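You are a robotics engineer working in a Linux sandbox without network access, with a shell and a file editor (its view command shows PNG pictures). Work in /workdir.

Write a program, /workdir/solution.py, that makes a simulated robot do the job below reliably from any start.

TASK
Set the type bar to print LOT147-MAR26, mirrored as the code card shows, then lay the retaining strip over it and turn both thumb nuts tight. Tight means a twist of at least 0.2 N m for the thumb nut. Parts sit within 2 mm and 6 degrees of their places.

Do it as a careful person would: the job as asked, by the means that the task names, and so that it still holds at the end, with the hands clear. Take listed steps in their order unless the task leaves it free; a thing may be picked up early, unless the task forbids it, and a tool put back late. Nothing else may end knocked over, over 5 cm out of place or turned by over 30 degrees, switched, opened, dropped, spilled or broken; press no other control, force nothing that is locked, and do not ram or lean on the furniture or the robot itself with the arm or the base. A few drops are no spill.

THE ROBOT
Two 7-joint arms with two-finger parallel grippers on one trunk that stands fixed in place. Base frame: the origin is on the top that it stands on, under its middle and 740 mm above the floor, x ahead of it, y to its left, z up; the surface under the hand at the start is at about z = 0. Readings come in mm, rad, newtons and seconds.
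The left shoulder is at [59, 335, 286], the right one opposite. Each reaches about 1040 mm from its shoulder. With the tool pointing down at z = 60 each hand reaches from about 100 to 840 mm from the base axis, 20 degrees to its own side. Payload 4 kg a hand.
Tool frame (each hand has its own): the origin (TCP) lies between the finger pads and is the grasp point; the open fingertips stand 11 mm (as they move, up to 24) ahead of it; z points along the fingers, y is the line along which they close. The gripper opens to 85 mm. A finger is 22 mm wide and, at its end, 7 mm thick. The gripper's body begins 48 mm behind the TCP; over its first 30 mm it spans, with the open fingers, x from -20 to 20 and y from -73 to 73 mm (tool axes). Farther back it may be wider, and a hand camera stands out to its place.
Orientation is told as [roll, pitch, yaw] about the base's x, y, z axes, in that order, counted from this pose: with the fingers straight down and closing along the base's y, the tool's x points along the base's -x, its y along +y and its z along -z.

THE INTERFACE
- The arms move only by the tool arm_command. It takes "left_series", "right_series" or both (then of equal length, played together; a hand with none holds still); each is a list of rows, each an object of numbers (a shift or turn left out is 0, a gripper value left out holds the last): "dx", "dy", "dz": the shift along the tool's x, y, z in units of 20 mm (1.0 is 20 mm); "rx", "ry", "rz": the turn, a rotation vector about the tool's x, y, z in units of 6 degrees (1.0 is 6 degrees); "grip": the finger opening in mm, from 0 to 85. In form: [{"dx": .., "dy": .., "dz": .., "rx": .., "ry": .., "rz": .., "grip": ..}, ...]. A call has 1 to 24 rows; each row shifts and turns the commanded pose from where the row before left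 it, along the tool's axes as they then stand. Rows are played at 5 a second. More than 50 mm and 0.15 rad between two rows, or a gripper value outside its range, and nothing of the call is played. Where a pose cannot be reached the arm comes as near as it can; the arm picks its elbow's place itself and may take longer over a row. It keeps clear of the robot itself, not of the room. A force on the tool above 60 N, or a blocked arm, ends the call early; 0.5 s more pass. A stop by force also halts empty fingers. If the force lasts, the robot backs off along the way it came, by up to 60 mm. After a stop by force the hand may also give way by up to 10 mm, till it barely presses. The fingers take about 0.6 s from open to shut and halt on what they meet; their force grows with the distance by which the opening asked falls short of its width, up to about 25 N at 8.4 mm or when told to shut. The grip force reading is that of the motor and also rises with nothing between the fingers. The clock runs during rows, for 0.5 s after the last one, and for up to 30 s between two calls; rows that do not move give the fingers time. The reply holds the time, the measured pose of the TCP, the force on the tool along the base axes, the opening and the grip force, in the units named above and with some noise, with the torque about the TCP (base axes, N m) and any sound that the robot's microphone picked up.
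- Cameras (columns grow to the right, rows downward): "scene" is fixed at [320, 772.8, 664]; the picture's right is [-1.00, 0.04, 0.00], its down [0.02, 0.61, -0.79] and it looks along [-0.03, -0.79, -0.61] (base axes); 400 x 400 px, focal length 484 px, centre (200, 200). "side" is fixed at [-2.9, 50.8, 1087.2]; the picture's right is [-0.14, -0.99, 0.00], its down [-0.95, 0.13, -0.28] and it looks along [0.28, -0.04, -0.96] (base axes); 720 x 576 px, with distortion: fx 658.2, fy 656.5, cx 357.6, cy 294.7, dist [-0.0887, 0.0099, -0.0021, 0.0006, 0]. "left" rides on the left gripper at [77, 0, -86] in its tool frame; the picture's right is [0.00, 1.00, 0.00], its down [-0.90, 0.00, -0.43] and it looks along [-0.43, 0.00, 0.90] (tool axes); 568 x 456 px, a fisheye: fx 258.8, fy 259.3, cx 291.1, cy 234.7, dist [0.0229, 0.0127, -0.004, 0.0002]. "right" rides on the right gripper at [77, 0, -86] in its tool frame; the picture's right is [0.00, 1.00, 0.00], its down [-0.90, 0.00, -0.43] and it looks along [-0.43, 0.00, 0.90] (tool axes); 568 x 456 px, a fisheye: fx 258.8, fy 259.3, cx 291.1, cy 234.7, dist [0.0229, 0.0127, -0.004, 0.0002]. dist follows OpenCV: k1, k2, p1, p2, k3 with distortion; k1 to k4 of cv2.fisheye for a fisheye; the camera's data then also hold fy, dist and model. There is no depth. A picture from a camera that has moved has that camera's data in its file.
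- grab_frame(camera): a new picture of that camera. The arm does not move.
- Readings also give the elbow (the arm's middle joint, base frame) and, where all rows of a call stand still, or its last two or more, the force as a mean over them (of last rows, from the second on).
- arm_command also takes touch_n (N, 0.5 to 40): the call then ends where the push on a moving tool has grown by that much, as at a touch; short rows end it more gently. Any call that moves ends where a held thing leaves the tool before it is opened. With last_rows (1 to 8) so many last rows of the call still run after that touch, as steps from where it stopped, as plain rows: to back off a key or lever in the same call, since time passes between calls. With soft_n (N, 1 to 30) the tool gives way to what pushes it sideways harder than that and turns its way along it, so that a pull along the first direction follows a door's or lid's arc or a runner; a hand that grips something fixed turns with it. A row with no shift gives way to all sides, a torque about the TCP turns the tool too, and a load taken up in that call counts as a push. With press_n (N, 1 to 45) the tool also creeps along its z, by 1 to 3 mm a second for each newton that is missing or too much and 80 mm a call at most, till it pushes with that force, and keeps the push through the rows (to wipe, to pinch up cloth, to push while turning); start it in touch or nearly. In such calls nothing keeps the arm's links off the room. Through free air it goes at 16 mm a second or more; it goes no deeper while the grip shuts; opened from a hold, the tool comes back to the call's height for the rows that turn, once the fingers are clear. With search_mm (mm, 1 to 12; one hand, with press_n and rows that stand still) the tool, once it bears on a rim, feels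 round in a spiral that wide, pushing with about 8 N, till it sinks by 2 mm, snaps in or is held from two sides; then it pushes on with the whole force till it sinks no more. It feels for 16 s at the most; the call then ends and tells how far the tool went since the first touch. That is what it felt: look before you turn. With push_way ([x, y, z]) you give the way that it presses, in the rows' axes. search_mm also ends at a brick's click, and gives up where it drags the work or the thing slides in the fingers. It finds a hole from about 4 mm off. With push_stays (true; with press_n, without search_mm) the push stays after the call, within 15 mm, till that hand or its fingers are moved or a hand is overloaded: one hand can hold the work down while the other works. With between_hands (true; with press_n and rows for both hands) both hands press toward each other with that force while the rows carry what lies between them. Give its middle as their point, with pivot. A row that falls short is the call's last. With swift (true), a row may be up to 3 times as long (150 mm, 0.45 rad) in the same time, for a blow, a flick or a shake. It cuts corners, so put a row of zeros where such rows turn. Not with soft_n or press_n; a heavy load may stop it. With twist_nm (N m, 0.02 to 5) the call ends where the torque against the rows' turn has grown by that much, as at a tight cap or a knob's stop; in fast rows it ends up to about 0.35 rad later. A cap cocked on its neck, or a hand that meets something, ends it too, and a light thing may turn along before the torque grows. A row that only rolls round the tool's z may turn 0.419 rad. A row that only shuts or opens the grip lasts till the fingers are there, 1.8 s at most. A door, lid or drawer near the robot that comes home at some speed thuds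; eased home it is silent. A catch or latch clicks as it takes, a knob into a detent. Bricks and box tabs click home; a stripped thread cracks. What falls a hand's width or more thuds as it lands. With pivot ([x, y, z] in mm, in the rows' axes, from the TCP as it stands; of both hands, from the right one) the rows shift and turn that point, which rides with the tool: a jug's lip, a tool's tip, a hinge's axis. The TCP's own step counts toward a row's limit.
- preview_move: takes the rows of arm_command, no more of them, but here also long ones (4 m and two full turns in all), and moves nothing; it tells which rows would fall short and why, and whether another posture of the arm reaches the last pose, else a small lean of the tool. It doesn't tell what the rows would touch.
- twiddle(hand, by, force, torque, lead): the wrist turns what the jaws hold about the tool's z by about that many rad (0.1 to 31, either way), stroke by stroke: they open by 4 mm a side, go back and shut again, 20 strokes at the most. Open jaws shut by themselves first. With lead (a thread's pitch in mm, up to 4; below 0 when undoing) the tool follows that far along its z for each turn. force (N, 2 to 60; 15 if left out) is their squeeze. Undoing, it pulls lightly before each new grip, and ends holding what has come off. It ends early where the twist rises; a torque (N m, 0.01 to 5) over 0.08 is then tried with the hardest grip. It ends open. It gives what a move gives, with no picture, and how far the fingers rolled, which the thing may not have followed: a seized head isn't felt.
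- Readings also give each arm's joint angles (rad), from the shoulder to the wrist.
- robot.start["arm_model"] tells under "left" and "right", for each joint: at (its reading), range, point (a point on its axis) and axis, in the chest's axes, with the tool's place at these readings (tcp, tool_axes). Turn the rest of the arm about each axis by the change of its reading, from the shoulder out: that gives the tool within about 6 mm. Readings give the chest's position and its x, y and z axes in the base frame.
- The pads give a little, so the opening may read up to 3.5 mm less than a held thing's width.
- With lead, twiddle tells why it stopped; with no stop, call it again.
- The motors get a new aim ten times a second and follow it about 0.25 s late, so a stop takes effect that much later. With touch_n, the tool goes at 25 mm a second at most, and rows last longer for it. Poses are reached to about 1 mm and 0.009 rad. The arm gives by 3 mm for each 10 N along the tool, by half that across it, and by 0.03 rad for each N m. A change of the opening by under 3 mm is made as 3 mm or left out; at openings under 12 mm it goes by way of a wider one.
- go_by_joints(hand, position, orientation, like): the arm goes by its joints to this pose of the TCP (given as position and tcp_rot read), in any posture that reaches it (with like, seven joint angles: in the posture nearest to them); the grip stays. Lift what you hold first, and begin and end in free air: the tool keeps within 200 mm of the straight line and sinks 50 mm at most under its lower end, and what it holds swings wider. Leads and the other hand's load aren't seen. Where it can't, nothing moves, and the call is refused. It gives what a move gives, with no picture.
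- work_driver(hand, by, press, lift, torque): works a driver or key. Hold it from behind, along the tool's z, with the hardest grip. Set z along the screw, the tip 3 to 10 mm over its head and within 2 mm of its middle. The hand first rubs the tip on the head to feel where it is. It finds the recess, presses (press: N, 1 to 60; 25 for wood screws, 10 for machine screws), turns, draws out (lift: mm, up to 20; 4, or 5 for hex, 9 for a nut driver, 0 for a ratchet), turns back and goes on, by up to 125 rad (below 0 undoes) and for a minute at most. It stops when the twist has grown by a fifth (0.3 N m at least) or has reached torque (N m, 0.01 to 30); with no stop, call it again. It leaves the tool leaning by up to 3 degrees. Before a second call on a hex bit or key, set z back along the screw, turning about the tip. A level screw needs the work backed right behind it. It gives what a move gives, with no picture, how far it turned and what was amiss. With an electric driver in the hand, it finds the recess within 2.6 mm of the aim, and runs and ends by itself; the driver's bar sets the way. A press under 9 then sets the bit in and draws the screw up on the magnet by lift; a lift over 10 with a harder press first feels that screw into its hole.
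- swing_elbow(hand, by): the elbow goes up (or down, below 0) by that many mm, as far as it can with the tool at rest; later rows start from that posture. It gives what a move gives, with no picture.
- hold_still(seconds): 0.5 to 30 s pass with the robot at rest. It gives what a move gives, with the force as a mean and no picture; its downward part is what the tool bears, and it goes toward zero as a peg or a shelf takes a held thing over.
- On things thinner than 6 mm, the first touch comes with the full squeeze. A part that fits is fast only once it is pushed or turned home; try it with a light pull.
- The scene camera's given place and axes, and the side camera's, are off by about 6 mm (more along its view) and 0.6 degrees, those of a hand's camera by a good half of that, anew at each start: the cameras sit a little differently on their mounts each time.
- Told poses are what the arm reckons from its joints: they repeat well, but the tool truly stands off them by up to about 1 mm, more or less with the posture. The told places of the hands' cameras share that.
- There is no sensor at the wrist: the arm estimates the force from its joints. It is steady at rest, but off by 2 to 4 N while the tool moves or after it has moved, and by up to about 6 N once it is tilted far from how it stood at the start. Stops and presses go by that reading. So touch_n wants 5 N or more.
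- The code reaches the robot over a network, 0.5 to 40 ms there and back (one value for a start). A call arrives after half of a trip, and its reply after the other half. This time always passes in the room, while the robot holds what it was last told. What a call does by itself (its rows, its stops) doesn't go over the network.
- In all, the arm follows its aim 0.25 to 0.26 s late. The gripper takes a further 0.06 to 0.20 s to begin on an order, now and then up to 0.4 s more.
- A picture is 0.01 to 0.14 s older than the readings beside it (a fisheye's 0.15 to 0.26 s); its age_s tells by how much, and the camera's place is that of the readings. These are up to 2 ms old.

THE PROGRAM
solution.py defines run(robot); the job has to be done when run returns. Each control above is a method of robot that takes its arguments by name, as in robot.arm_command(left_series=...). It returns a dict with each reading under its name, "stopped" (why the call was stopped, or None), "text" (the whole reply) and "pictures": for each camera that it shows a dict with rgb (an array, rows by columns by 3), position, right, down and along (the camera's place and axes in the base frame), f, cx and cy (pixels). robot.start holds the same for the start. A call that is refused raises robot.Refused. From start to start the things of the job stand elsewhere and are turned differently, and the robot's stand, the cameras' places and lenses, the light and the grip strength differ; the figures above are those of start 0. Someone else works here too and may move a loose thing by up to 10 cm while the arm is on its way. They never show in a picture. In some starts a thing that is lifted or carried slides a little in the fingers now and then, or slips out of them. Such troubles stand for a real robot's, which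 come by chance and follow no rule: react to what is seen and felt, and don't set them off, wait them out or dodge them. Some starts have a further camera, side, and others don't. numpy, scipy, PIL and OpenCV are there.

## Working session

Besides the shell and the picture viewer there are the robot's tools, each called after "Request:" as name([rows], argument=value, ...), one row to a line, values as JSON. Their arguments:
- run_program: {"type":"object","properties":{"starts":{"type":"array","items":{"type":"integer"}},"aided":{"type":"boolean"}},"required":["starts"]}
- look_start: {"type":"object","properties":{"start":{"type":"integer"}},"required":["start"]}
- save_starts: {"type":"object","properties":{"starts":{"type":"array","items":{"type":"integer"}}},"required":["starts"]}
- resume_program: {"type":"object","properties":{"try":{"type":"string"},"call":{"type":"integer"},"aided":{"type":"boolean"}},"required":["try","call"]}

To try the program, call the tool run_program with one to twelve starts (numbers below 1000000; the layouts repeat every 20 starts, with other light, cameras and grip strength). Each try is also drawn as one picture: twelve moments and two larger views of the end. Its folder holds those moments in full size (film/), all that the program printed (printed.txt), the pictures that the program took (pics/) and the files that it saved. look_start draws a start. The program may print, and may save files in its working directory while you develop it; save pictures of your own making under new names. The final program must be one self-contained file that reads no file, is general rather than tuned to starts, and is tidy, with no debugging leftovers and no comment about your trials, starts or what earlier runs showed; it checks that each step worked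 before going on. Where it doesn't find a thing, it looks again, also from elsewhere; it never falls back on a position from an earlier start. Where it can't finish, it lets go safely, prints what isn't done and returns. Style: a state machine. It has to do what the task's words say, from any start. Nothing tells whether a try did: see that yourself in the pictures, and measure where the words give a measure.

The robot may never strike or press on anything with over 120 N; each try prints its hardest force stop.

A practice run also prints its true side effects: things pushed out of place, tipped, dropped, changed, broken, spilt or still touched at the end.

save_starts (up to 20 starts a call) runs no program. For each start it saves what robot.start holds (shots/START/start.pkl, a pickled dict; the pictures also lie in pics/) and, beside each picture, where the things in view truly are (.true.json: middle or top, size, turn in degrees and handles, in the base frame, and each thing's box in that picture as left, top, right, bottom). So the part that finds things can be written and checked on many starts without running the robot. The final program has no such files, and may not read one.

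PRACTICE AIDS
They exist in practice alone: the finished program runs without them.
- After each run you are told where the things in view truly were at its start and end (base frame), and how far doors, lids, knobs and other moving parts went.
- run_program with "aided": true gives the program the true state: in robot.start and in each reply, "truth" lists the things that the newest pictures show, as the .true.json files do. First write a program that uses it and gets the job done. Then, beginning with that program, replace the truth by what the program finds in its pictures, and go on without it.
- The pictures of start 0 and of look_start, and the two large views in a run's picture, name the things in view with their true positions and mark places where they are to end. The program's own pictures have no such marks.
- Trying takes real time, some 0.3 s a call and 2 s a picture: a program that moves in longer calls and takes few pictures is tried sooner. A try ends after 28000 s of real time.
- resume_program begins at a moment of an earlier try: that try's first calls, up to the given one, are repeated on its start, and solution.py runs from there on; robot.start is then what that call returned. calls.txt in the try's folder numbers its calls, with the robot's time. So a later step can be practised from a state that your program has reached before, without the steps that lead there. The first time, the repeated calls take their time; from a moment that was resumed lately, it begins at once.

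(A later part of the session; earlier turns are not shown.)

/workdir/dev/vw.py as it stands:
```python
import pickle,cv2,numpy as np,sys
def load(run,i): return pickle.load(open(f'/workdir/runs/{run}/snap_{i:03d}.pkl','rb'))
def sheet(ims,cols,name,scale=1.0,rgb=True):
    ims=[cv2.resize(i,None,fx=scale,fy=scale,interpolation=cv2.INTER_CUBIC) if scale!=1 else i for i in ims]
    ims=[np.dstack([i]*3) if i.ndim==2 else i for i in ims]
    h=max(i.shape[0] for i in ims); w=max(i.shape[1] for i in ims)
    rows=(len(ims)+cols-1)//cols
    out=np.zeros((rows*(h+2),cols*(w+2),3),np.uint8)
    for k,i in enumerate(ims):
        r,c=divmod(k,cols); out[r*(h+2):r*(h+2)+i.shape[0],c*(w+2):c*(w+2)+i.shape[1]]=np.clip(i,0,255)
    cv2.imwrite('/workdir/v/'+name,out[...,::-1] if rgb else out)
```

```bash
cd /workdir; cat src/f_plan.py; cat dev/hook.py; cat dev/lib.py; cat dev/ed.py
```

```text
# ---------------------------------------------------------------- planning

TRAVEL_HEIGHTS, TRAVEL_GAP = (0.0, 90.0, 120.0, 160.0, 200.0, 250.0, 300.0, 350.0), 8.0
HOVER = POCKET_FLOOR + SLUG_HIGH + 10.0


@dataclass(frozen=True, eq=False)
class Plan:
    """A grasp and the place to which it brings the part: its own, or a spot from which it is taken anew."""
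    cost: float
    grasp: Grasp
    target: Place
    final: bool


def thinned(poses, step=36.0, turn=8.4):
    """As few of the poses as keep the steps between them within that shift and turn; the first is left out."""
    kept = [poses[0]]
    for pose, following in zip(poses[1:], poses[2:]):
        if (np.linalg.norm(following.p - kept[-1].p) > step
                or math.hypot(following.yaw - kept[-1].yaw, following.tilt - kept[-1].tilt) > turn):
            kept.append(pose)
    return kept[1:] + [poses[-1]]


class Planner:
    """Chooses routes, places to look from and grasps."""

    def __init__(self, scene):
        self.scene = scene

    def is_free(self, arm, pose, opening=60.0):
        return arm.reaches(pose) and self.scene.travel_gap(hull_points([pose], opening), arm) > TRAVEL_GAP

    def route(self, arm, goal, opening, load=None):
        """Poses that lead up as far as needed, across and down to the goal."""
        for height in TRAVEL_HEIGHTS:
            start, end = arm.pose.at_least(height), goal.at_least(height)
            across = [start, *line(start, arm.eased(start), 9.0), *map(arm.eased, line(start, end, 9.0, 2.75)),
                      *line(arm.eased(end), end, 9.0)]
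            if (all(arm.reaches(pose, 4.0) for pose in across)
                    and self.scene.travel_gap(hull_points(across, opening, load), arm) > TRAVEL_GAP):
                up = line(arm.pose, start, 30.0) + [start] if start.p[2] > arm.pose.p[2] + 1 else []
                down = [end] + line(end, goal, 30.0) if end.p[2] > goal.p[2] + 1 else []
                return up + thinned(across) + down + [goal] * 2
        raise Trouble(f"the {arm.name} hand has no free way")

    def overlooks(self, arm, point, height, yaws):
        """Free poses with the camera about over a point, the best first."""
        for rise, behind, yaw, aside in itertools.product((0, 40, 90), (10, -30, 50, 90), yaws, (0, -60, 60)):
            shift = Pose(point, yaw).axes @ [behind - CAMERA_AT[0], aside, 0]
            pose = arm.wound(Pose((point + shift) * [1, 1, 0] + (height + rise) * UP, yaw))
            if self.is_free(arm, pose):
                yield pose

    def first_look(self, part, grasp):
        yaws = grasp.pose.yaw + np.array([0.0, 90.0, -90.0])
        for pose in self.overlooks(grasp.arm, part.place.p, part.look_height, yaws):
            return pose
        raise Trouble(f"no hand can look at the {part.name}")

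    def second_look(self, part, grasp, first):
        """A pose, over the grasp where that can be, from which the camera sees the part at another angle."""
        def slope(camera):
            ray = camera - part.place.p - part.high * UP
            return ray / ray[2]

        arm, yaws = grasp.arm, grasp.arm.pose.yaw + np.array([0.0, 90.0, -90.0])
        over = [] if grasp.pose.tilt else [grasp.pose.at_least(height) for height in (75.0, 95.0, 120.0)]
        for pose in itertools.chain(over, self.overlooks(arm, part.place.p, 95.0, yaws)):
            if (self.is_free(arm, pose, grasp.width + part.finger_room)
                    and apart(slope(pose.p + pose.axes @ CAMERA_AT), slope(first.place)) > 0.3):
                return pose
        raise Trouble(f"no hand can look at the {part.name}")

    def pose_cost(self, part, grasp, pose, swing=0.0):
        """How awkward it is to come down to a pose and to turn there; infinite where it cannot be done."""
        arm, opening = grasp.arm, grasp.width + part.finger_room
        poses = [pose] + [replace(pose, yaw=pose.yaw - turn) for turn in np.arange(swing, 0, -20)]
        if not all(arm.reaches(each) for each in poses) or not self.is_free(arm, pose.at_least(120.0), opening):
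            return math.inf
        gap = self.scene.tall_gap(hull_points(poses, opening), arm)
        return max(arm.strain(each) for each in poses) + max(0.0, 1 - gap / 25) ** 2 if gap > 3 else math.inf

    def grasp_cost(self, part, grasp, present):
        arm, cost = grasp.arm, self.pose_cost(part, grasp, grasp.pose)
        if cost == math.inf:
            return cost
        gap = self.scene.low_gap(hull_points([grasp.pose], grasp.width + part.finger_room), part)
        cost += 3 * max(0.0, 1 - gap / 8) ** 2 + abs(grasp.pose.tilt) / 30 if gap > 0.5 else math.inf
        return cost + (abs(grasp.pose.yaw - arm.pose.yaw) / 900 if arm is present else 0.3) - arm.side * part.place.p[1] / 1000

    def direct(self, part, present):
        """The best plan that puts the part in its place at once, or None."""
        plans = []
        for grasp in (grasp for arm in self.scene.arms for grasp in part.grasps(arm)):
            cost = self.grasp_cost(part, grasp, present)
            for target in part.targets(grasp) if cost < math.inf else []:
                pose = grasp.pose_for(target)
                turning = abs(pose.yaw - grasp.pose.yaw) / 900
                plans.append(Plan(cost + turning + self.pose_cost(part, grasp, pose, part.swing), grasp, target, True))
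        return min((plan for plan in plans if plan.cost < math.inf), key=lambda plan: plan.cost, default=None)

    def by_way_of_spot(self, part, present):
        """The best plan that brings the part to a free spot from which it can be put in its place, or None."""
        grasps = [(self.grasp_cost(part, grasp, present), grasp) for arm in self.scene.arms for grasp in part.other_grasps(arm)]
        best = sorted((pair for pair in grasps if pair[0] < math.inf), key=lambda pair: pair[0])[:3]
        return self.to_spot(part, [grasp for _, grasp in best], present) if best else None

    def to_spot(self, part, grasps, present):
        """A plan with one of these grasps for the nearest free spot at which the part is handy, or None."""
        for spot, turn in itertools.product(self.scene.free_spots(part)[:6], (0.0, 180.0, 90.0, -90.0)):
            target = Place(spot, self.scene.bar.yaw + turn)
            for grasp in grasps if self.is_handy(part, target, present) else []:
                if self.pose_cost(part, grasp, grasp.pose_for(target)) < 0.5:
                    return Plan(0.0, grasp, target, False)
        return None

    def is_handy(self, part, place, present):
        """Whether the part could be put in at once if it stood at that place."""
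        actual, part.place = part.place, place
        plan = self.direct(part, present)
        part.place = actual
        return plan is not None

    def plan(self, part, present):
        plan = self.direct(part, present) or self.by_way_of_spot(part, present)
        if plan is None:
            raise Trouble(f"no hand can take the {part.name}")
        return plan


# ---- development hook
import pickle as _pickle, time as _time
_count = [0]
_tag = [""]
_truth = [None]


def _view(self, picture=None):
    truth = self.robot.start.get("truth")
    if picture is None:
        reply = self.robot.grab_frame(camera=self.name)
        picture, truth = reply["pictures"][self.name], reply.get("truth")
    _truth[0] = truth
    tcp, tool = self.measured()
    pic = dict(picture)
    pic["rgb"] = cv2.imencode(".png", np.asarray(picture["rgb"]))[1]
    _pickle.dump(dict(picture=pic, arm=self.name, tcp=tcp, tool=tool, opening=self.value("gripper_width"), truth=truth,
                      tag=_tag[0], mount=self.eye.mount.copy(), wood=self.eye.wood, paper=self.eye.paper,
                      time=self.reading["time"]), open(f"view_{_count[0]:03d}.pkl", "wb"))
    _count[0] += 1
    return View(picture, self.eye, tcp, tool, self.value("gripper_width"))


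Arm.view = _view
_log = open("log.txt", "w")


def log(*a):
    print(*a, file=_log, flush=True)


def _f(x, n=1):
    if isinstance(x, Place):
        return f"{np.round(x.p, n).tolist()}@{x.yaw:.{n}f}"
    if isinstance(x, Pose):
        return f"{np.round(x.p, n).tolist()}@{x.yaw:.{n}f}" + (f"t{x.tilt:.0f}" if abs(x.tilt) > 1 else "")
    return str(x)


_NAMES = dict(zip('LOT147-MAR2635F', 'letter l,letter o,letter t,figure one,figure four,figure seven,dash,letter m,letter a,letter r,figure two,figure six,figure three,figure five,letter f'.split(',')))


def _true(part):
    key = _NAMES[part.sign] + " slug" if isinstance(part, Slug) else "retaining strip" if isinstance(part, Strip) else "nut"
    return [(t["centre"], t["yaw"], t.get("tilt")) for t in _truth[0] or [] if key in t["name"]]


class _Spy:
    def __init__(self, robot):
        self._r, self.start, self.Refused, self.n = robot, robot.start, robot.Refused, 0

    def __getattr__(self, name):
        def call(**kw):
            self.n += 1
            r = getattr(self._r, name)(**kw)
            if name == "grab_frame" and self.n < 6:
                log("grab keys", list(r))
            if name != "grab_frame":
                h = kw.get("hand") or ("left" if "left_series" in kw else "right")
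                extra = {k: v for k, v in r.items() if not k.startswith(("left_", "right_", "chest", "text", "time", "stopped", "pictures", "truth")) and "joints allow" not in k}
                q = r[h + "_joint angles"]
                if r["stopped"] or extra or name == "go_by_joints" or max(abs(q[0]), abs(q[2]), abs(q[6])) > 2.9 or r[h + "_elbow"][2] < 500:
                    log("      call", self.n, name, h[0], r[h + "_position"], "F", r[h + "_ft_force"], "w", r[h + "_gripper_width"], (r["stopped"] or "").replace("the force on the tool changed by as much as was asked; the commanded pose now lies on the row's line, as far along as the tool got", "TOUCH"), extra or "",
                        ("q", q, r[h + "_elbow"]) if max(abs(q[0]), abs(q[2]), abs(q[6])) > 2.9 or r[h + "_elbow"][2] < 500 else "")
            return r
        return call


def _wrap(name):
    inner = getattr(Job, name)

    def state(self):
        _tag[0] = name + ":" + (self.part.name if self.part else "")
        n0, v0, c0 = self.robot.n, _count[0], _time.process_time()
        before = self.held
        try:
            return inner(self)
        except Exception as e:
            log("   !!", repr(e))
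            raise
        finally:
            more = ""
            if name == "calibrate":
                more = [(a.name, np.round(a.eye.mount * [1, 1, 1, 57.3, 57.3, 57.3], 2).tolist(), _f(a.bar, 2)) for a in self.arms]
            if name == "survey":
                more = f"bar {_f(self.scene.bar)} strip {_f(self.scene.strip.place)} nuts {[_f(n.place) for n in self.scene.nuts]} specks {len(self.scene.specks)}"
            if name == "search":
                more = "".join(s for s, p in self.scene.slugs.items() if p.place is not None) + f" specks {len(self.scene.specks)}"
            if name in ("find_part", "check_seat"):
                more = f"{_f(self.part.place)} true {_true(self.part)}"
            if name == "check_seat" and self.part.place is not None:
                more += f" off {np.round(self.part.place.p - self.plan.target.p, 2).tolist()}"
            if name == "pick_up" and self.plan:
                more = f"{_f(self.plan.grasp.pose)} final {self.plan.final} w {self.arm.value('gripper_width')}"
            log(f"{n0} v{v0} t{self.arm.reading['time']:.0f} c{_time.process_time() - c0:.0f}", self.arm.name[0], _tag[0], more)
    state.__name__ = name
    setattr(Job, name, state)


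_inner_look = Job.look_in_hand


def _look(self, allowed):
    before = self.held
    try:
        return _inner_look(self, allowed)
    finally:
        e = before.place_at(*self.arm.measured())
        log(f"      in hand at {_f(self.arm.pose_reached())} exp {_f(e)} moved {np.round((self.held.place.p - e.p) @ self.held.pose.axes, 2).tolist() if self.held is not before else None} {wrapped(self.held.place.yaw - e.yaw):.1f} true {_true(self.part)}")


Job.look_in_hand = _look
for _name in "recover survey calibrate search find_part pick_up carry put_in check_seat set_down run_down finish".split():
    _wrap(_name)


def run(robot):
    Job(_Spy(robot)).run()
import sys,pickle,glob,json,numpy as np,cv2,types,os
sys.path.insert(0,'/workdir/dev')
from vw import sheet,load
def build():
    src=''.join(open(f).read() for f in sorted(glob.glob('/workdir/src/[a-y]_*.py')))
    open('/workdir/dev/sol.py','w').write(src)
build()
import sol
from sol import *
def tool_of(rpy): return Rotation.from_euler('xyz',rpy).as_matrix()@TOOL_DOWN
def start_views(i):
    s=pickle.load(open(f'/workdir/shots/{i}/start.pkl','rb'))
    V=[View(s['pictures'][h],Eye(),np.array(s[h+'_position']),tool_of(s[h+'_tcp_rot']),85) for h in('left','right')]
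    T={}
    for f in glob.glob(f'/workdir/shots/{i}/pics/*.true.json'):
        for t in json.load(open(f))['things']: T[t['name']+str(t['centre'])*('nut' in t['name'])]=t
    return s,V,T
NAMES=dict(zip('letter l,letter o,letter t,figure one,figure four,figure seven,dash,letter m,letter a,letter r,figure two,figure six,figure three,figure five,letter f'.split(','),'LOT147-MAR2635F'))
def load_view(path,eye=None):
    d=pickle.load(open(path,'rb')); pic=dict(d['picture']); pic['rgb']=cv2.imdecode(pic['rgb'],cv2.IMREAD_UNCHANGED)
    if eye is None:
        eye=Eye(); eye.mount=d['mount']; eye.wood=d['wood']; eye.paper=d['paper']
    v=View(pic,eye,d['tcp'],d['tool'],d['opening']); v.rgb=pic['rgb']; v.truth=d['truth']; v.tag=d['tag']; v.arm=d['arm']; v.time=d['time']
    return v
def run_views(run,shared=True):
    eyes={'left':Eye(),'right':Eye()}; out=[]
    for f in sorted(glob.glob(f'/workdir/runs/{run}/view_*.pkl')):
        arm=pickle.load(open(f,'rb'))['arm']
        out.append(load_view(f,eyes[arm] if shared else None))
    return out
def truth_of(views):
    T={}
    for v in views:
        for t in v.truth or []: T[t['name']+str([round(c/20) for c in t['centre']])*('nut' in t['name'])]=t
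    return T
def sub(p,*pairs):
    p='/workdir/src/'+p; s=open(p).read()
    for a,b in zip(pairs[::2],pairs[1::2]):
        assert s.count(a)==1,(s.count(a),a)
        s=s.replace(a,b)
    open(p,'w').write(s)
```

```bash
cd /workdir; cat src/g_job.py
```

```text
# ---------------------------------------------------------------- the job

MOST_TROUBLES = 14
TIGHT_TORQUE = 0.22


class Job:
    """The state machine. Each state is a method that gives the next state, or None at the end."""

    def __init__(self, robot):
        self.robot = robot
        self.arms = [Arm(name, robot) for name in ("left", "right")]
        self.scene = Scene(self.arms)
        self.planner = Planner(self.scene)
        self.arm, self.part, self.plan, self.held = self.arms[0], None, None, None
        self.troubles = 0

    def run(self):
        state = self.begin
        while state is not None:
            try:
                state = state()
            except (Trouble, self.robot.Refused) as trouble:
                state = self.after_trouble(trouble, state)

    # -------- moves

    def travel(self, goal, opening=None):
        arm, load = self.arm, None
        if self.held is not None:
            load = (self.part.corners(self.held.place) - self.held.pose.p) @ self.held.pose.axes
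        arm.move(self.planner.route(arm, goal, self.held.width if self.held else opening or arm.opening, load), opening)

    def park(self):
        if np.linalg.norm(self.arm.pose.p - self.arm.parking.p) > 20:
            self.travel(self.arm.parking)
        if self.arm.is_bent_back:
            self.arm.straighten()

    def use(self, arm):
        if arm is not self.arm:
            self.park()
            self.arm = arm

    def view_from(self, pose, opening=None):
        self.travel(pose, opening)
        return self.arm.view()

    def view_of(self, point, height):
        """A view from above a point, by the arm on that side if it can."""
        for arm in sorted(self.arms, key=lambda arm: -arm.side * point[1] - 100 * (arm is self.arm)):
            for pose in self.planner.overlooks(arm, point, height, (90 * arm.side, 180, -90 * arm.side, 0)):
                self.use(arm)
                return self.view_from(pose, 60.0)
        return None

    def look_in_hand(self, allowed):
        """Notes how the part sits in the fingers, which may differ by that much from what was known."""
        view, expected = self.arm.view(), self.held.place_at(*self.arm.measured())
        seen = self.part.find_in_hand(view, expected)
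        if seen is None or apart(seen.p, expected.p) > allowed:
            raise Trouble(f"the {self.part.name} has shifted in the fingers")
        self.held = replace(self.held, pose=self.arm.pose_reached(), place=seen)
        return view

    # -------- states

    def begin(self):
        for arm in self.arms:
            learn_colours(arm.view(self.robot.start["pictures"][arm.name]))
        self.use(self.arms[1])
        self.park()
        return self.survey

    def survey(self):
        """Looks over the whole table, each hand over its half."""
        views = []
        for arm in sorted(self.arms, key=lambda arm: arm is not self.arm):
            self.use(arm)
            shift = 40.0 * (self.troubles % 3 - 1) if self.troubles else 0.0
            for y in (150.0 + shift, 380.0 + shift):
                pose = arm.wound(Pose(np.array([340.0, y * arm.side, 290.0]), 90 * arm.side))
                views.append(self.view_from(arm.eased(pose), 85.0))
        self.scene.survey(views)
        return self.calibrate

    def calibrate(self):
        """Lets each hand look at the empty bar from several sides, to learn its camera's mount and the bar's place."""
        bar = self.scene.bar
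        for arm in sorted((arm for arm in self.arms if arm.bar is None), key=lambda arm: arm is not self.arm):
            self.use(arm)
            sides = [(110, 90 * arm.side), (-20, 90 * arm.side), (-20, 180), (-90, -90 * arm.side)]
            poses = [arm.eased(arm.wound(Pose(bar.p + [0.0, y * arm.side, 115.0], yaw))) for y, yaw in sides]
            views = [self.view_from(pose, 60.0) for pose in poses]
            mount, place, share = calibrate(views[2:] + views[:2], bar)
            if share < 0.7:
                raise Trouble(f"the {arm.name} camera's views of the bar do not agree")
            arm.eye.mount, arm.bar = mount, place
            self.scene.bar = place
        return self.choose_part

    def choose_part(self):
        self.part = next((part for part in self.scene.steps if not part.done), None)
        if self.part is None:
            return self.finish
        if self.arm.is_bent_back:
            self.park()
        return self.search if self.part.place is None else self.find_part

    def search(self):
        """Reads the next group of unread slugs."""
        specks = self.scene.specks
        if not isinstance(self.part, Slug) or not specks:
            raise Trouble(f"the {self.part.name} is not in sight")
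        groups = [[other for other in specks if apart(other, speck) < 110] for speck in specks]
        centre = np.mean(max(groups, key=len), axis=0) * [1, 1, 0] + (TRAY_FLOOR + GLYPH_Z) * UP
        nearest = min(specks, key=lambda speck: apart(speck, centre))
        view = self.view_of(centre, 125.0)
        self.scene.specks = [speck for speck in specks if speck is not nearest]
        if view is not None:
            self.scene.read_slugs(view, centre)
        return self.choose_part

    def find_part(self):
        """Looks at the part from above and then from where the hand comes down, which gives its height too."""
        part, expected = self.part, self.part.place
        grasp = self.planner.plan(part, self.arm).grasp
        self.use(grasp.arm)
        first = self.view_from(self.planner.first_look(part, grasp), grasp.width + part.finger_room)
        if not part.sight(first, self.scene):
            raise Trouble(f"the {part.name} is no longer where it was")
        grasp = self.planner.plan(part, self.arm).grasp
        if apart(part.place.p, expected.p) > 30 or grasp.arm is not self.arm:
            return self.find_part
        place = part.measure(first, self.view_from(self.planner.second_look(part, grasp, first)))
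        if place is None:
            self.count_trouble(f"the {part.name} has moved")
            return self.find_part
        part.place = place
        return self.pick_up

    def pick_up(self):
        part = self.part
        self.plan = self.planner.plan(part, self.arm)
        grasp = self.plan.grasp
        self.use(grasp.arm)
        arm, clear = self.arm, max(12.0, part.high - part.tip_height + 6)
        self.travel(grasp.pose.raised(clear), grasp.width + part.finger_room)
        if arm.lower(clear):
            raise Trouble(f"the fingers touched something beside the {part.name}")
        width = arm.grip(0.0)
        if not -3.5 < width - grasp.width < 2.0:
            raise Trouble(f"the fingers did not close on the {part.name}")
        self.held = grasp
        if self.plan.final:
            self.look_in_hand(6.0)
        arm.move(line(arm.pose, arm.pose.raised(LOOSE_TOP + TRAVEL_GAP + 2 - part.place.p[2]), 12.0))
        return self.carry if self.plan.final else self.set_down

    def carry(self):
        """Brings the part over its place and looks how it sits in the fingers."""
        part, arm, target = self.part, self.arm, self.plan.target
        self.travel(self.held.pose_for(target).raised(HOVER - target.p[2]))
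        view = self.look_in_hand(1.2)
        if isinstance(part, Slug):
            shift = fit_bar(view, arm.bar, CODE.index(part.sign) + 2).p - arm.bar.p
            self.plan = replace(self.plan, target=Place(target.p + shift, target.yaw))
        return self.put_in

    def put_in(self):
        """Lowers the part into its place, feeling for the way in where it meets a rim."""
        part, arm = self.part, self.arm
        seated = self.held.pose_for(self.plan.target)
        above = part.rim - part.seat + 4
        arm.go(seated.raised(above), step=10.0)
        touched = arm.lower(0.0, above + 3)
        if touched and arm.pose.p[2] - seated.p[2] > part.seat_doubt:
            arm.feel_in(8, 3)
        if abs(arm.pose.p[2] - seated.p[2]) > part.seat_doubt + 2:
            raise Trouble(f"the {part.name} did not go in")
        return self.run_down if isinstance(part, Nut) else self.check_seat

    def let_go(self):
        self.arm.grip(self.held.width + self.part.release_room)
        self.held = None
        self.arm.move(line(self.arm.pose, self.arm.pose.raised(30.0), 15.0))

    def check_seat(self):
        part, target = self.part, self.plan.target
        pose = self.held.pose_for(target).raised(45.0)
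        self.let_go()
        self.arm.go(pose)
        part.place = part.find_near(self.arm.view(), target)
        if part.place is None or apart(part.place.p, target.p) > 1.8 or abs(wrapped(part.place.yaw - target.yaw)) > 6:
            raise Trouble(f"the {part.name} does not sit in its place")
        part.done = True
        return self.choose_part

    def set_down(self):
        """Stands the part on a free spot, from which it is taken anew."""
        pose = self.held.pose_for(self.plan.target)
        self.travel(pose.raised(16.0))
        self.arm.lower(10.0, 10.0)
        self.let_go()
        self.part.place = self.plan.target
        return self.find_part

    def strokes(self, start, count):
        """Turns the nut clockwise, in strokes short enough for the fingers to pass the end slug."""
        nut, arm = self.part, self.arm
        for _ in range(count):
            start = start.raised(-THREAD_PITCH * nut.swing / 360).at_least(self.lowest)
            end = replace(start, yaw=start.yaw - nut.swing)
            arm.move([0.0, *line(start, end, turn=23.5), end, NUT_WIDE + nut.release_room, *line(end, start, turn=23.5)], free=False)
        return start

    def run_down(self):
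        """Turns the nut down its thread till it is tight."""
        nut, arm, target = self.part, self.arm, self.plan.target
        free_thread = nut.seat - BAR_TOP - STRIP_THICK
        self.lowest = self.held.pose_for(target).p[2] - free_thread
        start = arm.pose.raised(self.lowest + free_thread - arm.pose.p[2])
        self.held = None
        start = self.strokes(start, round(360 * free_thread / THREAD_PITCH / nut.swing) + 2)
        for _ in range(6):
            start = self.strokes(start, 4)
            reading = self.robot.twiddle(hand=arm.name, by=1.0, force=60, torque=TIGHT_TORQUE, lead=THREAD_PITCH)
            arm.take_over(reading)
            arm.opening = arm.value("gripper_width")
            arm.go(start)
            if "rose to the torque" in (reading["stopped"] or ""):
                self.strokes(start, 4)
                arm.move(line(arm.pose, arm.pose.raised(35.0), 15.0))
                nut.done = True
                return self.choose_part
        raise Trouble(f"the {nut.name} does not get tight")

    def finish(self):
        self.park()
        missing = [part.name for part in self.scene.steps if not part.done]
        print("Not done: " + ", ".join(missing) if missing else "Done: the type is set and clamped.")
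        return None

    # -------- troubles

    def count_trouble(self, what):
        print(what)
        self.troubles += 1

    def after_trouble(self, trouble, state):
        self.count_trouble(trouble)
        if state == self.finish:
            return None
        return self.recover if self.troubles <= MOST_TROUBLES else self.finish

    def recover(self):
        """Stands down what the hand still holds; else frees the hand and looks over the table anew."""
        arm = self.arm
        if self.held is not None and abs(arm.grip(0.0) - self.held.width) < 4:
            arm.go(arm.pose.raised(max(0.0, HOVER - self.held.place_at(*arm.measured()).p[2])), step=15.0)
            self.plan = self.planner.to_spot(self.part, [self.held], arm) or Plan(0.0, self.held, self.part.place, False)
            return self.set_down
        self.held = None
        arm.grip(min(85.0, max(arm.opening, arm.value("gripper_width") + 12)))
        arm.go(arm.pose.at_least(100.0), step=15.0)
        return self.survey


def run(robot):
    Job(robot).run()
```

```bash
cd /workdir; sed -n 150,290p src/b_vision.py; ls dev runs | head -150
```

```text
def fit_edges(images, project, usable, start, doubt, contrast, windows):
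    """Fits a model's parameters so that its edges, which project(parameters) draws into each image, lie on
    falling edges there. Gives the parameters and the share of the usable edges that agree."""
    fitted = prior = np.array(start, float)
    for window in windows:
        found = [find_edges(image, pixels, window) for image, pixels in zip(images, project(fitted))]
        points, normals, contrasts = (np.concatenate(part) for part in zip(*found))
        good = usable & (contrasts > contrast)

        def misses(x):
            return ((np.concatenate(project(x)).mean(axis=1) - points) * normals).sum(axis=1)[good]

        def residuals(x):
            miss = misses(x) / (0.25 * window)
            return np.r_[np.sign(miss) * np.sqrt(np.log1p(miss ** 2)), (x - prior) / doubt]

        fitted = least_squares(residuals, fitted, x_scale=doubt, max_nfev=12).x
    return fitted, np.sum(np.abs(misses(fitted)) < 0.6) / max(1, usable.sum())


def best_place(view, image, edges, guess, reach, heights, turns=(0.0,)):
    """The place of a thing, within reach of a guess and off by one of the heights and turns, that lays its
    level edges best on falling edges of the image."""
    half = np.ceil(np.abs(edges[..., :2]).max(axis=(0, 1))).astype(int)
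    inward = np.cross(UP, edges[:, 1] - edges[:, 0])[:, :2]
    model = np.zeros((*(2 * half + 1), 2), np.float32)
    cells = np.round(along(edges, 4)[..., :2] + half).astype(int)
    np.add.at(model, (cells[..., 0], cells[..., 1]), np.sign(inward)[:, None])
    field, trials = grid(*(half + reach), 1.0) + edges[0, 0, 2] * UP, []
    seen = view.sees(guess.point(field))[..., None]
    for height, turn in itertools.product(heights, turns):
        place = Place(guess.p + height * UP, guess.yaw + turn)
        slopes = np.dstack(np.gradient(cv2.GaussianBlur(view.at(image, place.point(field)), (0, 0), 0.7))) * seen
        score = cv2.matchTemplate(np.sign(slopes) * np.sqrt(np.abs(slopes)), model, cv2.TM_CCORR)
        i, j = np.unravel_index(np.argmax(score), score.shape)
        trials.append((score[i, j], place.shifted(i - reach, j - reach)))
    return max(trials, key=lambda trial: trial[0])[1]


BAR_EDGES = np.concatenate([outline(BAR_SIZE, (14, 2))] + [outline(POCKET_SIZE, centre=pocket_x(i))[:, ::-1]
                                                           for i in range(len(CODE))]) + BAR_TOP * UP
STRIP_EDGES = np.concatenate([outline(STRIP_SIZE, (12, 6)), outline(WINDOW_SIZE, (6, 4))[:, ::-1]]) + STRIP_THICK * UP


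def calibrate(views, bar):
    """Fits the camera's mount and the bar's place to views of the empty bar from several sides, of which the
    first shows all of it. Gives them with the share of the bar's edges that agree."""
    eye, count = views[0].eye, len(views)
    points = along(BAR_EDGES)
    heights = np.arange(-14.0, 14.1, 2.0)
    bar = Place(bar.p, best_place(views[0], views[0].light, BAR_EDGES, bar, 22, heights, np.arange(-3.0, 3.1)).yaw)
    shifts = [best_place(view, view.light, BAR_EDGES, bar, 22, heights, (-0.6, 0.0, 0.6)).p - bar.p for view in views]

    def project_each(x):
        return [view.project(Place(bar.p + shift + x[3 * i:3 * i + 3], bar.yaw + x[-1]).point(points))
                for i, (view, shift) in enumerate(zip(views, shifts))]

    def project_all(x):
        placed = Place(bar.p + [x[6], x[7], 0], bar.yaw + x[8]).point(points)
        return [view.project(placed + x[9 + 3 * i:12 + 3 * i], x[:6]) for i, view in enumerate(views)]

    images = [view.light for view in views]
    usable = np.concatenate([view.sees(bar.point(points) + shift).all(axis=1) for view, shift in zip(views, shifts)])
    rough, _ = fit_edges(images, project_each, usable, np.zeros(3 * count + 1), np.r_[[4.0] * 3 * count, 2.0], 2.5, (4, 3, 2))
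    drawn = np.concatenate(project_each(rough)).mean(axis=1)[usable]
    doubt = np.r_[[4.0] * 3, [0.008] * 3, 20.0, 20.0, 3.0, [0.25] * 3 * count]
    start = np.r_[eye.mount, np.zeros(3 + 3 * count)]
    start = least_squares(lambda x: np.r_[(np.concatenate(project_all(x)).mean(axis=1)[usable] - drawn).ravel(),
                                          (x - start) / doubt], start, x_scale=doubt).x
    start[9:] = 0
    x, share = fit_edges(images, project_all, usable, start, doubt, 2.5, (3, 2, 1.5, 1.2))
    return x[:6], Place(bar.p + [x[6], x[7], 0], bar.yaw + x[8]), share


def fit_bar(view, bar, filled):
    """The bar's place as it shows in one view, in which that many of its pockets are filled or hidden."""
    points = along(np.concatenate([BAR_EDGES[:-4 * len(CODE)], BAR_EDGES[len(BAR_EDGES) - 4 * max(0, len(CODE) - filled):]]))

    def placed(x):
        return Place(bar.point([x[0], x[1], 0]), bar.yaw + x[2])

    x, share = fit_edges([view.light], lambda x: [view.project(placed(x).point(points))], view.sees(bar.point(points)).all(axis=1),
                         np.zeros(3), np.array([0.3, 1.0, 0.2]), 2.5, (3, 2, 1.2))
    return placed(x) if share > 0.5 else bar


def glyph_ink(sign, points, blur):
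    """How dark a slug's face is at these points of its own frame."""
    gap = np.full(points.shape[:-1], np.inf)
    for stroke in FONT[sign]:
        corners = (np.array(stroke, float) - [2, 3]) * [-2, 2]
        for a, b in zip(corners[:-1], corners[1:]):
            part = np.clip((points[..., :2] - a) @ (b - a) / ((b - a) @ (b - a)), 0, 1)
            gap = np.minimum(gap, np.linalg.norm(points[..., :2] - a - part[..., None] * (b - a), axis=-1))
    return 1 / (1 + np.exp((gap - 1.05) / blur))


class Patch:
    """The points of a slug's face at which it is compared with the signs, whatever shadow lies across it."""

    def __init__(self, half_x, half_y, step, blur):
        self.points = grid(half_x, half_y, step)
        x, y, _ = self.points.reshape(-1, 3).T
        self.shading = np.linalg.qr(np.array([x ** 0, x, y], np.float32).T)[0]
        self.glyphs = {sign: self.pattern(-glyph_ink(sign, self.points, blur).ravel()) for sign in FONT}

    def pattern(self, values):
        values = values - values @ self.shading @ self.shading.T
        return values / (np.linalg.norm(values, axis=-1, keepdims=True) + 1e-6)


COARSE, FINE = Patch(6, 8, 1.0, 0.5), Patch(5.5, 7.5, 0.5, 0.35)


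def fit_glyph(view, sign, face):
    """Refines the place of a face that shows this sign; gives it with the match, 1 at best."""
    def moved(x):
        return Place(face.point([x[0], x[1], 0]), face.yaw + x[2])

    def residuals(x):
        return FINE.pattern(view.at(view.log_light, moved(x).point(FINE.points)).ravel()) - FINE.glyphs[sign]

    x, steps = np.zeros(3), np.diag([0.25, 0.25, 2.0])
    for _ in range(6):
        slopes = np.array([residuals(x + step) - residuals(x - step) for step in steps]).T / 2
        x -= steps @ np.clip(np.linalg.lstsq(slopes, residuals(x), rcond=None)[0], -3, 3)
    return moved(x), 1 - 0.5 * np.sum(residuals(x) ** 2)


def read_face(view, point, reach=4, signs=tuple(FONT), turns=tuple(range(0, 360, 10))):
    """The likeliest signs of a face near a point, as (match, sign, place of the face), the best first."""
    field = grid(6 + reach, 8 + reach, 1.0)
    soft = cv2.GaussianBlur(view.log_light, (0, 0), 0.6)
    patches = view.at(soft, np.array([Place(point, turn).point(field) for turn in turns]))
    windows = np.lib.stride_tricks.sliding_window_view(patches, COARSE.points.shape[:2], axis=(1, 2))
    match = COARSE.pattern(windows.reshape(windows.shape[:3] + (-1,))) @ np.float32([COARSE.glyphs[sign] for sign in signs]).T
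    readings = []
    for index in np.argsort(-match.max(axis=(0, 1, 2)))[:4]:
        turn, i, j = np.unravel_index(np.argmax(match[..., index]), match.shape[:3])
        sign = signs[index]
        face, score = fit_glyph(view, sign, Place(point, turns[turn]).shifted(i - reach, j - reach))
dev:
ba.py
base.py
base2.py
cal1.py
d0.npy
e1.py
ed.py
edge.py
ex1.py
ex2.py
ex3.py
ex4.py
ex5.py
ex6.py
ex7.py
ex8.py
ex9.py
exn.py
geo.py
hook.py
lib.py
nutviews.pkl
sol.py
t1.py
t10.py
t11.py
t12.py
t13.py
t14.py
t15.py
t2.py
t20.py
t21.py
t22.py
t23.py
t24.py
t25.py
t3.py
t4.py
t5.py
t6.py
t7.py
t8.py
t9.py
tplan.py
vw.py
x004.npy

runs:
002_start3
003_start0
004_start0
005_start0
006_start0
007_start0
008_start0
009_start0
010_start0
011_start0
012_start20
012_start21
012_start22
012_start23
012_start24
012_start25
012_start26
012_start27
012_start28
012_start29
013_start42
014_start41
014_start42
014_start43
014_start48
015_start41
015_start44
015_start45
015_start46
015_start47
015_start49
015_start50
015_start51
015_start52
015_start53
015_start54
015_start55
016_start49
016_start52
017_start52
018_start52
019_start52
```

```bash
cd /workdir; cat dev/exn.py; echo ------; cat solution.py | tail -80; echo -----; cat dev/tplan.py
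```

```text
_begin = Job.begin


def _b(self):
    self.scene.steps = [self.scene.strip] + self.scene.nuts
    return _begin(self)


Job.begin = _b


def _strokes(self, start, count):
    nut, arm = self.part, self.arm
    for _ in range(count):
        start = start.raised(-THREAD_PITCH * nut.swing / 360).at_least(self.lowest)
        end = replace(start, yaw=start.yaw - nut.swing)
        arm.move([0.0], free=False)
        r0 = (arm.value("ft_force"), arm.value("ft_torque")[2], arm.value("gripper_width"), arm.value("grasp_force"))
        arm.move([*line(start, end, turn=23.5), end], free=False)
        r1 = (arm.value("ft_force"), arm.value("ft_torque")[2], arm.value("gripper_width"), round(arm.pose_reached().yaw - end.yaw, 1))
        snd = {k: v for k, v in arm.reading.items() if "sound" in k}
        arm.move([NUT_WIDE + nut.release_room, *line(end, start, turn=23.5)], free=False)
        tr = self.robot.grab_frame(camera=arm.name).get("truth") or []
        tr = [(t["centre"], t["yaw"], t.get("tilt")) for t in tr if "nut" in t["name"] and apart(t["centre"], start.p) < 20]
        log("   S", round(start.p[2], 1), r0, r1, "open", arm.value("ft_torque")[2], tr, snd)
    return start


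Job.strokes = _strokes
------
import numpy as np, math
from scipy.spatial.transform import Rotation
TD=np.diag([-1.0,1.0,-1.0])
H='right'
def run(robot):
    r=robot.start
    def pose(r): return np.array(r[H+'_position']),Rotation.from_euler('xyz',r[H+'_tcp_rot']).as_matrix()@TD
    p0,R0=pose(r); print(p0,r[H+'_gripper_width']); p0=np.array([265.1,-173.6,68.6])
    def cmd(rows,**k): return robot.arm_command(**{H+'_series':rows},**k)
    def back(r,off=(0,0,0),rx=0):
        r=cmd([{'grip':33+2*abs(off[1])}])
        R1=R0@Rotation.from_euler('x',rx,degrees=True).as_matrix()
        p,R=pose(r); a=Rotation.from_matrix(R.T@R0).as_rotvec(degrees=True)
        n=max(1,math.ceil(abs(a[2])/20))
        r=cmd([{'rz':float(a[2]/6/n)}]*n+[{'dx':0}])
        p,R=pose(r); a=Rotation.from_matrix(R.T@R0).as_rotvec(degrees=True); d=(p0+R0@np.array(off,float)-p)@R
        return cmd([dict(zip(('dx','dy','dz','rx','ry','rz'),map(float,[*d/20*0.9,*a/6*0.7])))])
    def yaw():
        return [t['yaw'] for t in robot.grab_frame(camera=H)['truth'] if 'nut' in t['name'] and t['centre'][2]>30][0]
    print('start',yaw())
    for f in (2,2,2,5,5,10,10,15,15,20,60):
        r=robot.twiddle(hand=H,by=1.0,force=f,torque=0.07 if f<60 else 0.5)
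        print('twiddle',f,yaw(),r['fingers rolled'],r['strokes'],(r['stopped'] or '')[:40]); back(r)
    def strokes(name,n,step,cnt,off=(0,0,0),**k):
        out=[]; r=back(cmd([{'dx':0}]),off)
        for i in range(n):
            cmd([{'grip':0}])
            r=cmd([{'rz':step/6}]*cnt,pivot=[float(-o) for o in off],**k) if any(off[:2]) else cmd([{'rz':step/6}]*cnt,**k)
            F=np.round(np.array(r[H+'_ft_force'])@pose(r)[1]).tolist(); w=r[H+'_gripper_width']
            back(r,off)
            if i%2: out.append(yaw())
        print(name,out,F,w,r['stopped'])
    strokes('normal',12,23,3)
    strokes('slow',6,2.8,24)
    strokes('swift',4,23,3,swift=True)
    strokes('high',4,8,8,(0,0,-3))
    strokes('low',4,8,8,(0,0,1.5))
    strokes('y+3',4,8,8,(0,3,0))
    strokes('y+5',4,8,8,(0,5,0))
    strokes('x+9',4,6,8,(9,0,0))
    strokes('x+12',4,6,8,(12,0,0))
    strokes('x-12',4,6,8,(-12,0,0))
    strokes('normal',4,8,8)
-----
from lib import *
import time
class R:
    def __init__(s,i): s.start=pickle.load(open(f'/workdir/shots/{i}/start.pkl','rb'))
def setup(i):
    s,V,T=start_views(i)
    for v in V: learn_colours(v)
    j=Job(R(i)); sc=j.scene
    st=np.array(T['retaining strip']['centre'])
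    sc.bar=Place(np.array([st[0]-180,st[1],0.]),-90.); sc.strip.place=Place(np.array([st[0],st[1],12.]),-90.)
    table = grid(*TABLE_HALF, CELL) + TABLE_MIDDLE
    sc.find_cards(V,table)
    for k,t in T.items():
        if 'slug' in k:
            sl=sc.slugs[NAMES[k[:-5]]]; sl.place=Place(np.array(t['centre'])-[0,0,17],t['yaw']); sc.trays.append(sl.place)
    nn=sorted([t['centre'] for k,t in T.items() if 'nut' in k],key=lambda c:c[1])
    for n,c in zip(sc.nuts,nn): n.place=Place(np.array(c)-[0,0,6],-90.)
    for a in j.arms:
        a.bar=sc.bar
        def mv(steps,opening=None,free=True,a=a):
            prev=a.pose
            for st in steps:
                if isinstance(st,Pose):
                    assert np.linalg.norm(st.p-prev.p)<49.9 and math.hypot(st.yaw-prev.yaw,st.tilt-prev.tilt)<8.55,(prev,st)
                    prev=st; j.rows+=1; j.top=max(j.top,st.p[2])
            a.pose=prev
            if opening: a.opening=opening
        a.move=mv; a.straighten=lambda:None
    j.rows=0; j.top=0
    return j
if __name__=='__main__':
  for i in map(int,sys.argv[1:]) if sys.argv[1:] else range(20):
    j=setup(i); t0=time.time(); out=[]
    for arm in j.arms:
        j.use(arm); j.park(); j.travel(arm.eased(arm.wound(Pose(np.array([340,150*arm.side,290.]),90*arm.side))),85); j.travel(arm.eased(arm.wound(Pose(np.array([340,380*arm.side,290.]),90*arm.side))),85)
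    for arm in j.arms[::-1]:
        j.use(arm)
        for y,yaw in [(110, 90 * arm.side), (-20, 90 * arm.side), (-20, 180), (-90, -90 * arm.side)]:
            try: j.travel(arm.eased(arm.wound(Pose(j.scene.bar.p + [0.0, y * arm.side, 115.0], yaw))),60)
            except Trouble as e: out.append(f'CAL{arm.name}{y}')
    for part in j.scene.steps:
        j.part=part
        while True:
          try:
            plan=j.planner.plan(part,j.arm); g=plan.grasp; arm=g.arm
            j.use(arm); far=j.planner.first_look(part,g); j.travel(far,g.width+16); near=j.planner.second_look(part,g,types.SimpleNamespace(place=far.p+far.axes@CAMERA_AT)); j.travel(near); j.travel(g.pose.raised(24)); arm.pose=g.pose.raised(48-part.place.p[2]); j.held=g; j.top=0
            p=g.pose_for(plan.target); j.travel(p.raised(HOVER-plan.target.p[2] if plan.final else 12)); j.held=None; arm.pose=p.raised(45)
            out.append(f"{part.name[-1] if 'slug' in part.name else part.name[:3]}:{arm.name[0]}{arm.twist(g.pose):.0f}>{arm.twist(p):.0f}"+(f"t{g.pose.tilt:.0f}*" if not plan.final else '')+(f"c{plan.cost:.1f}" if plan.cost>0.9 else '')+(f"h{j.top:.0f}" if j.top>125 else ''))
            part.place=plan.target
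            if plan.final: part.done=True; break
          except Trouble as e:
            out.append(f'!!{part.name}:{e}'); part.done=True; j.held=None; break
    print(i,'%.0fs'%(time.time()-t0),j.rows,' '.join(out))
```

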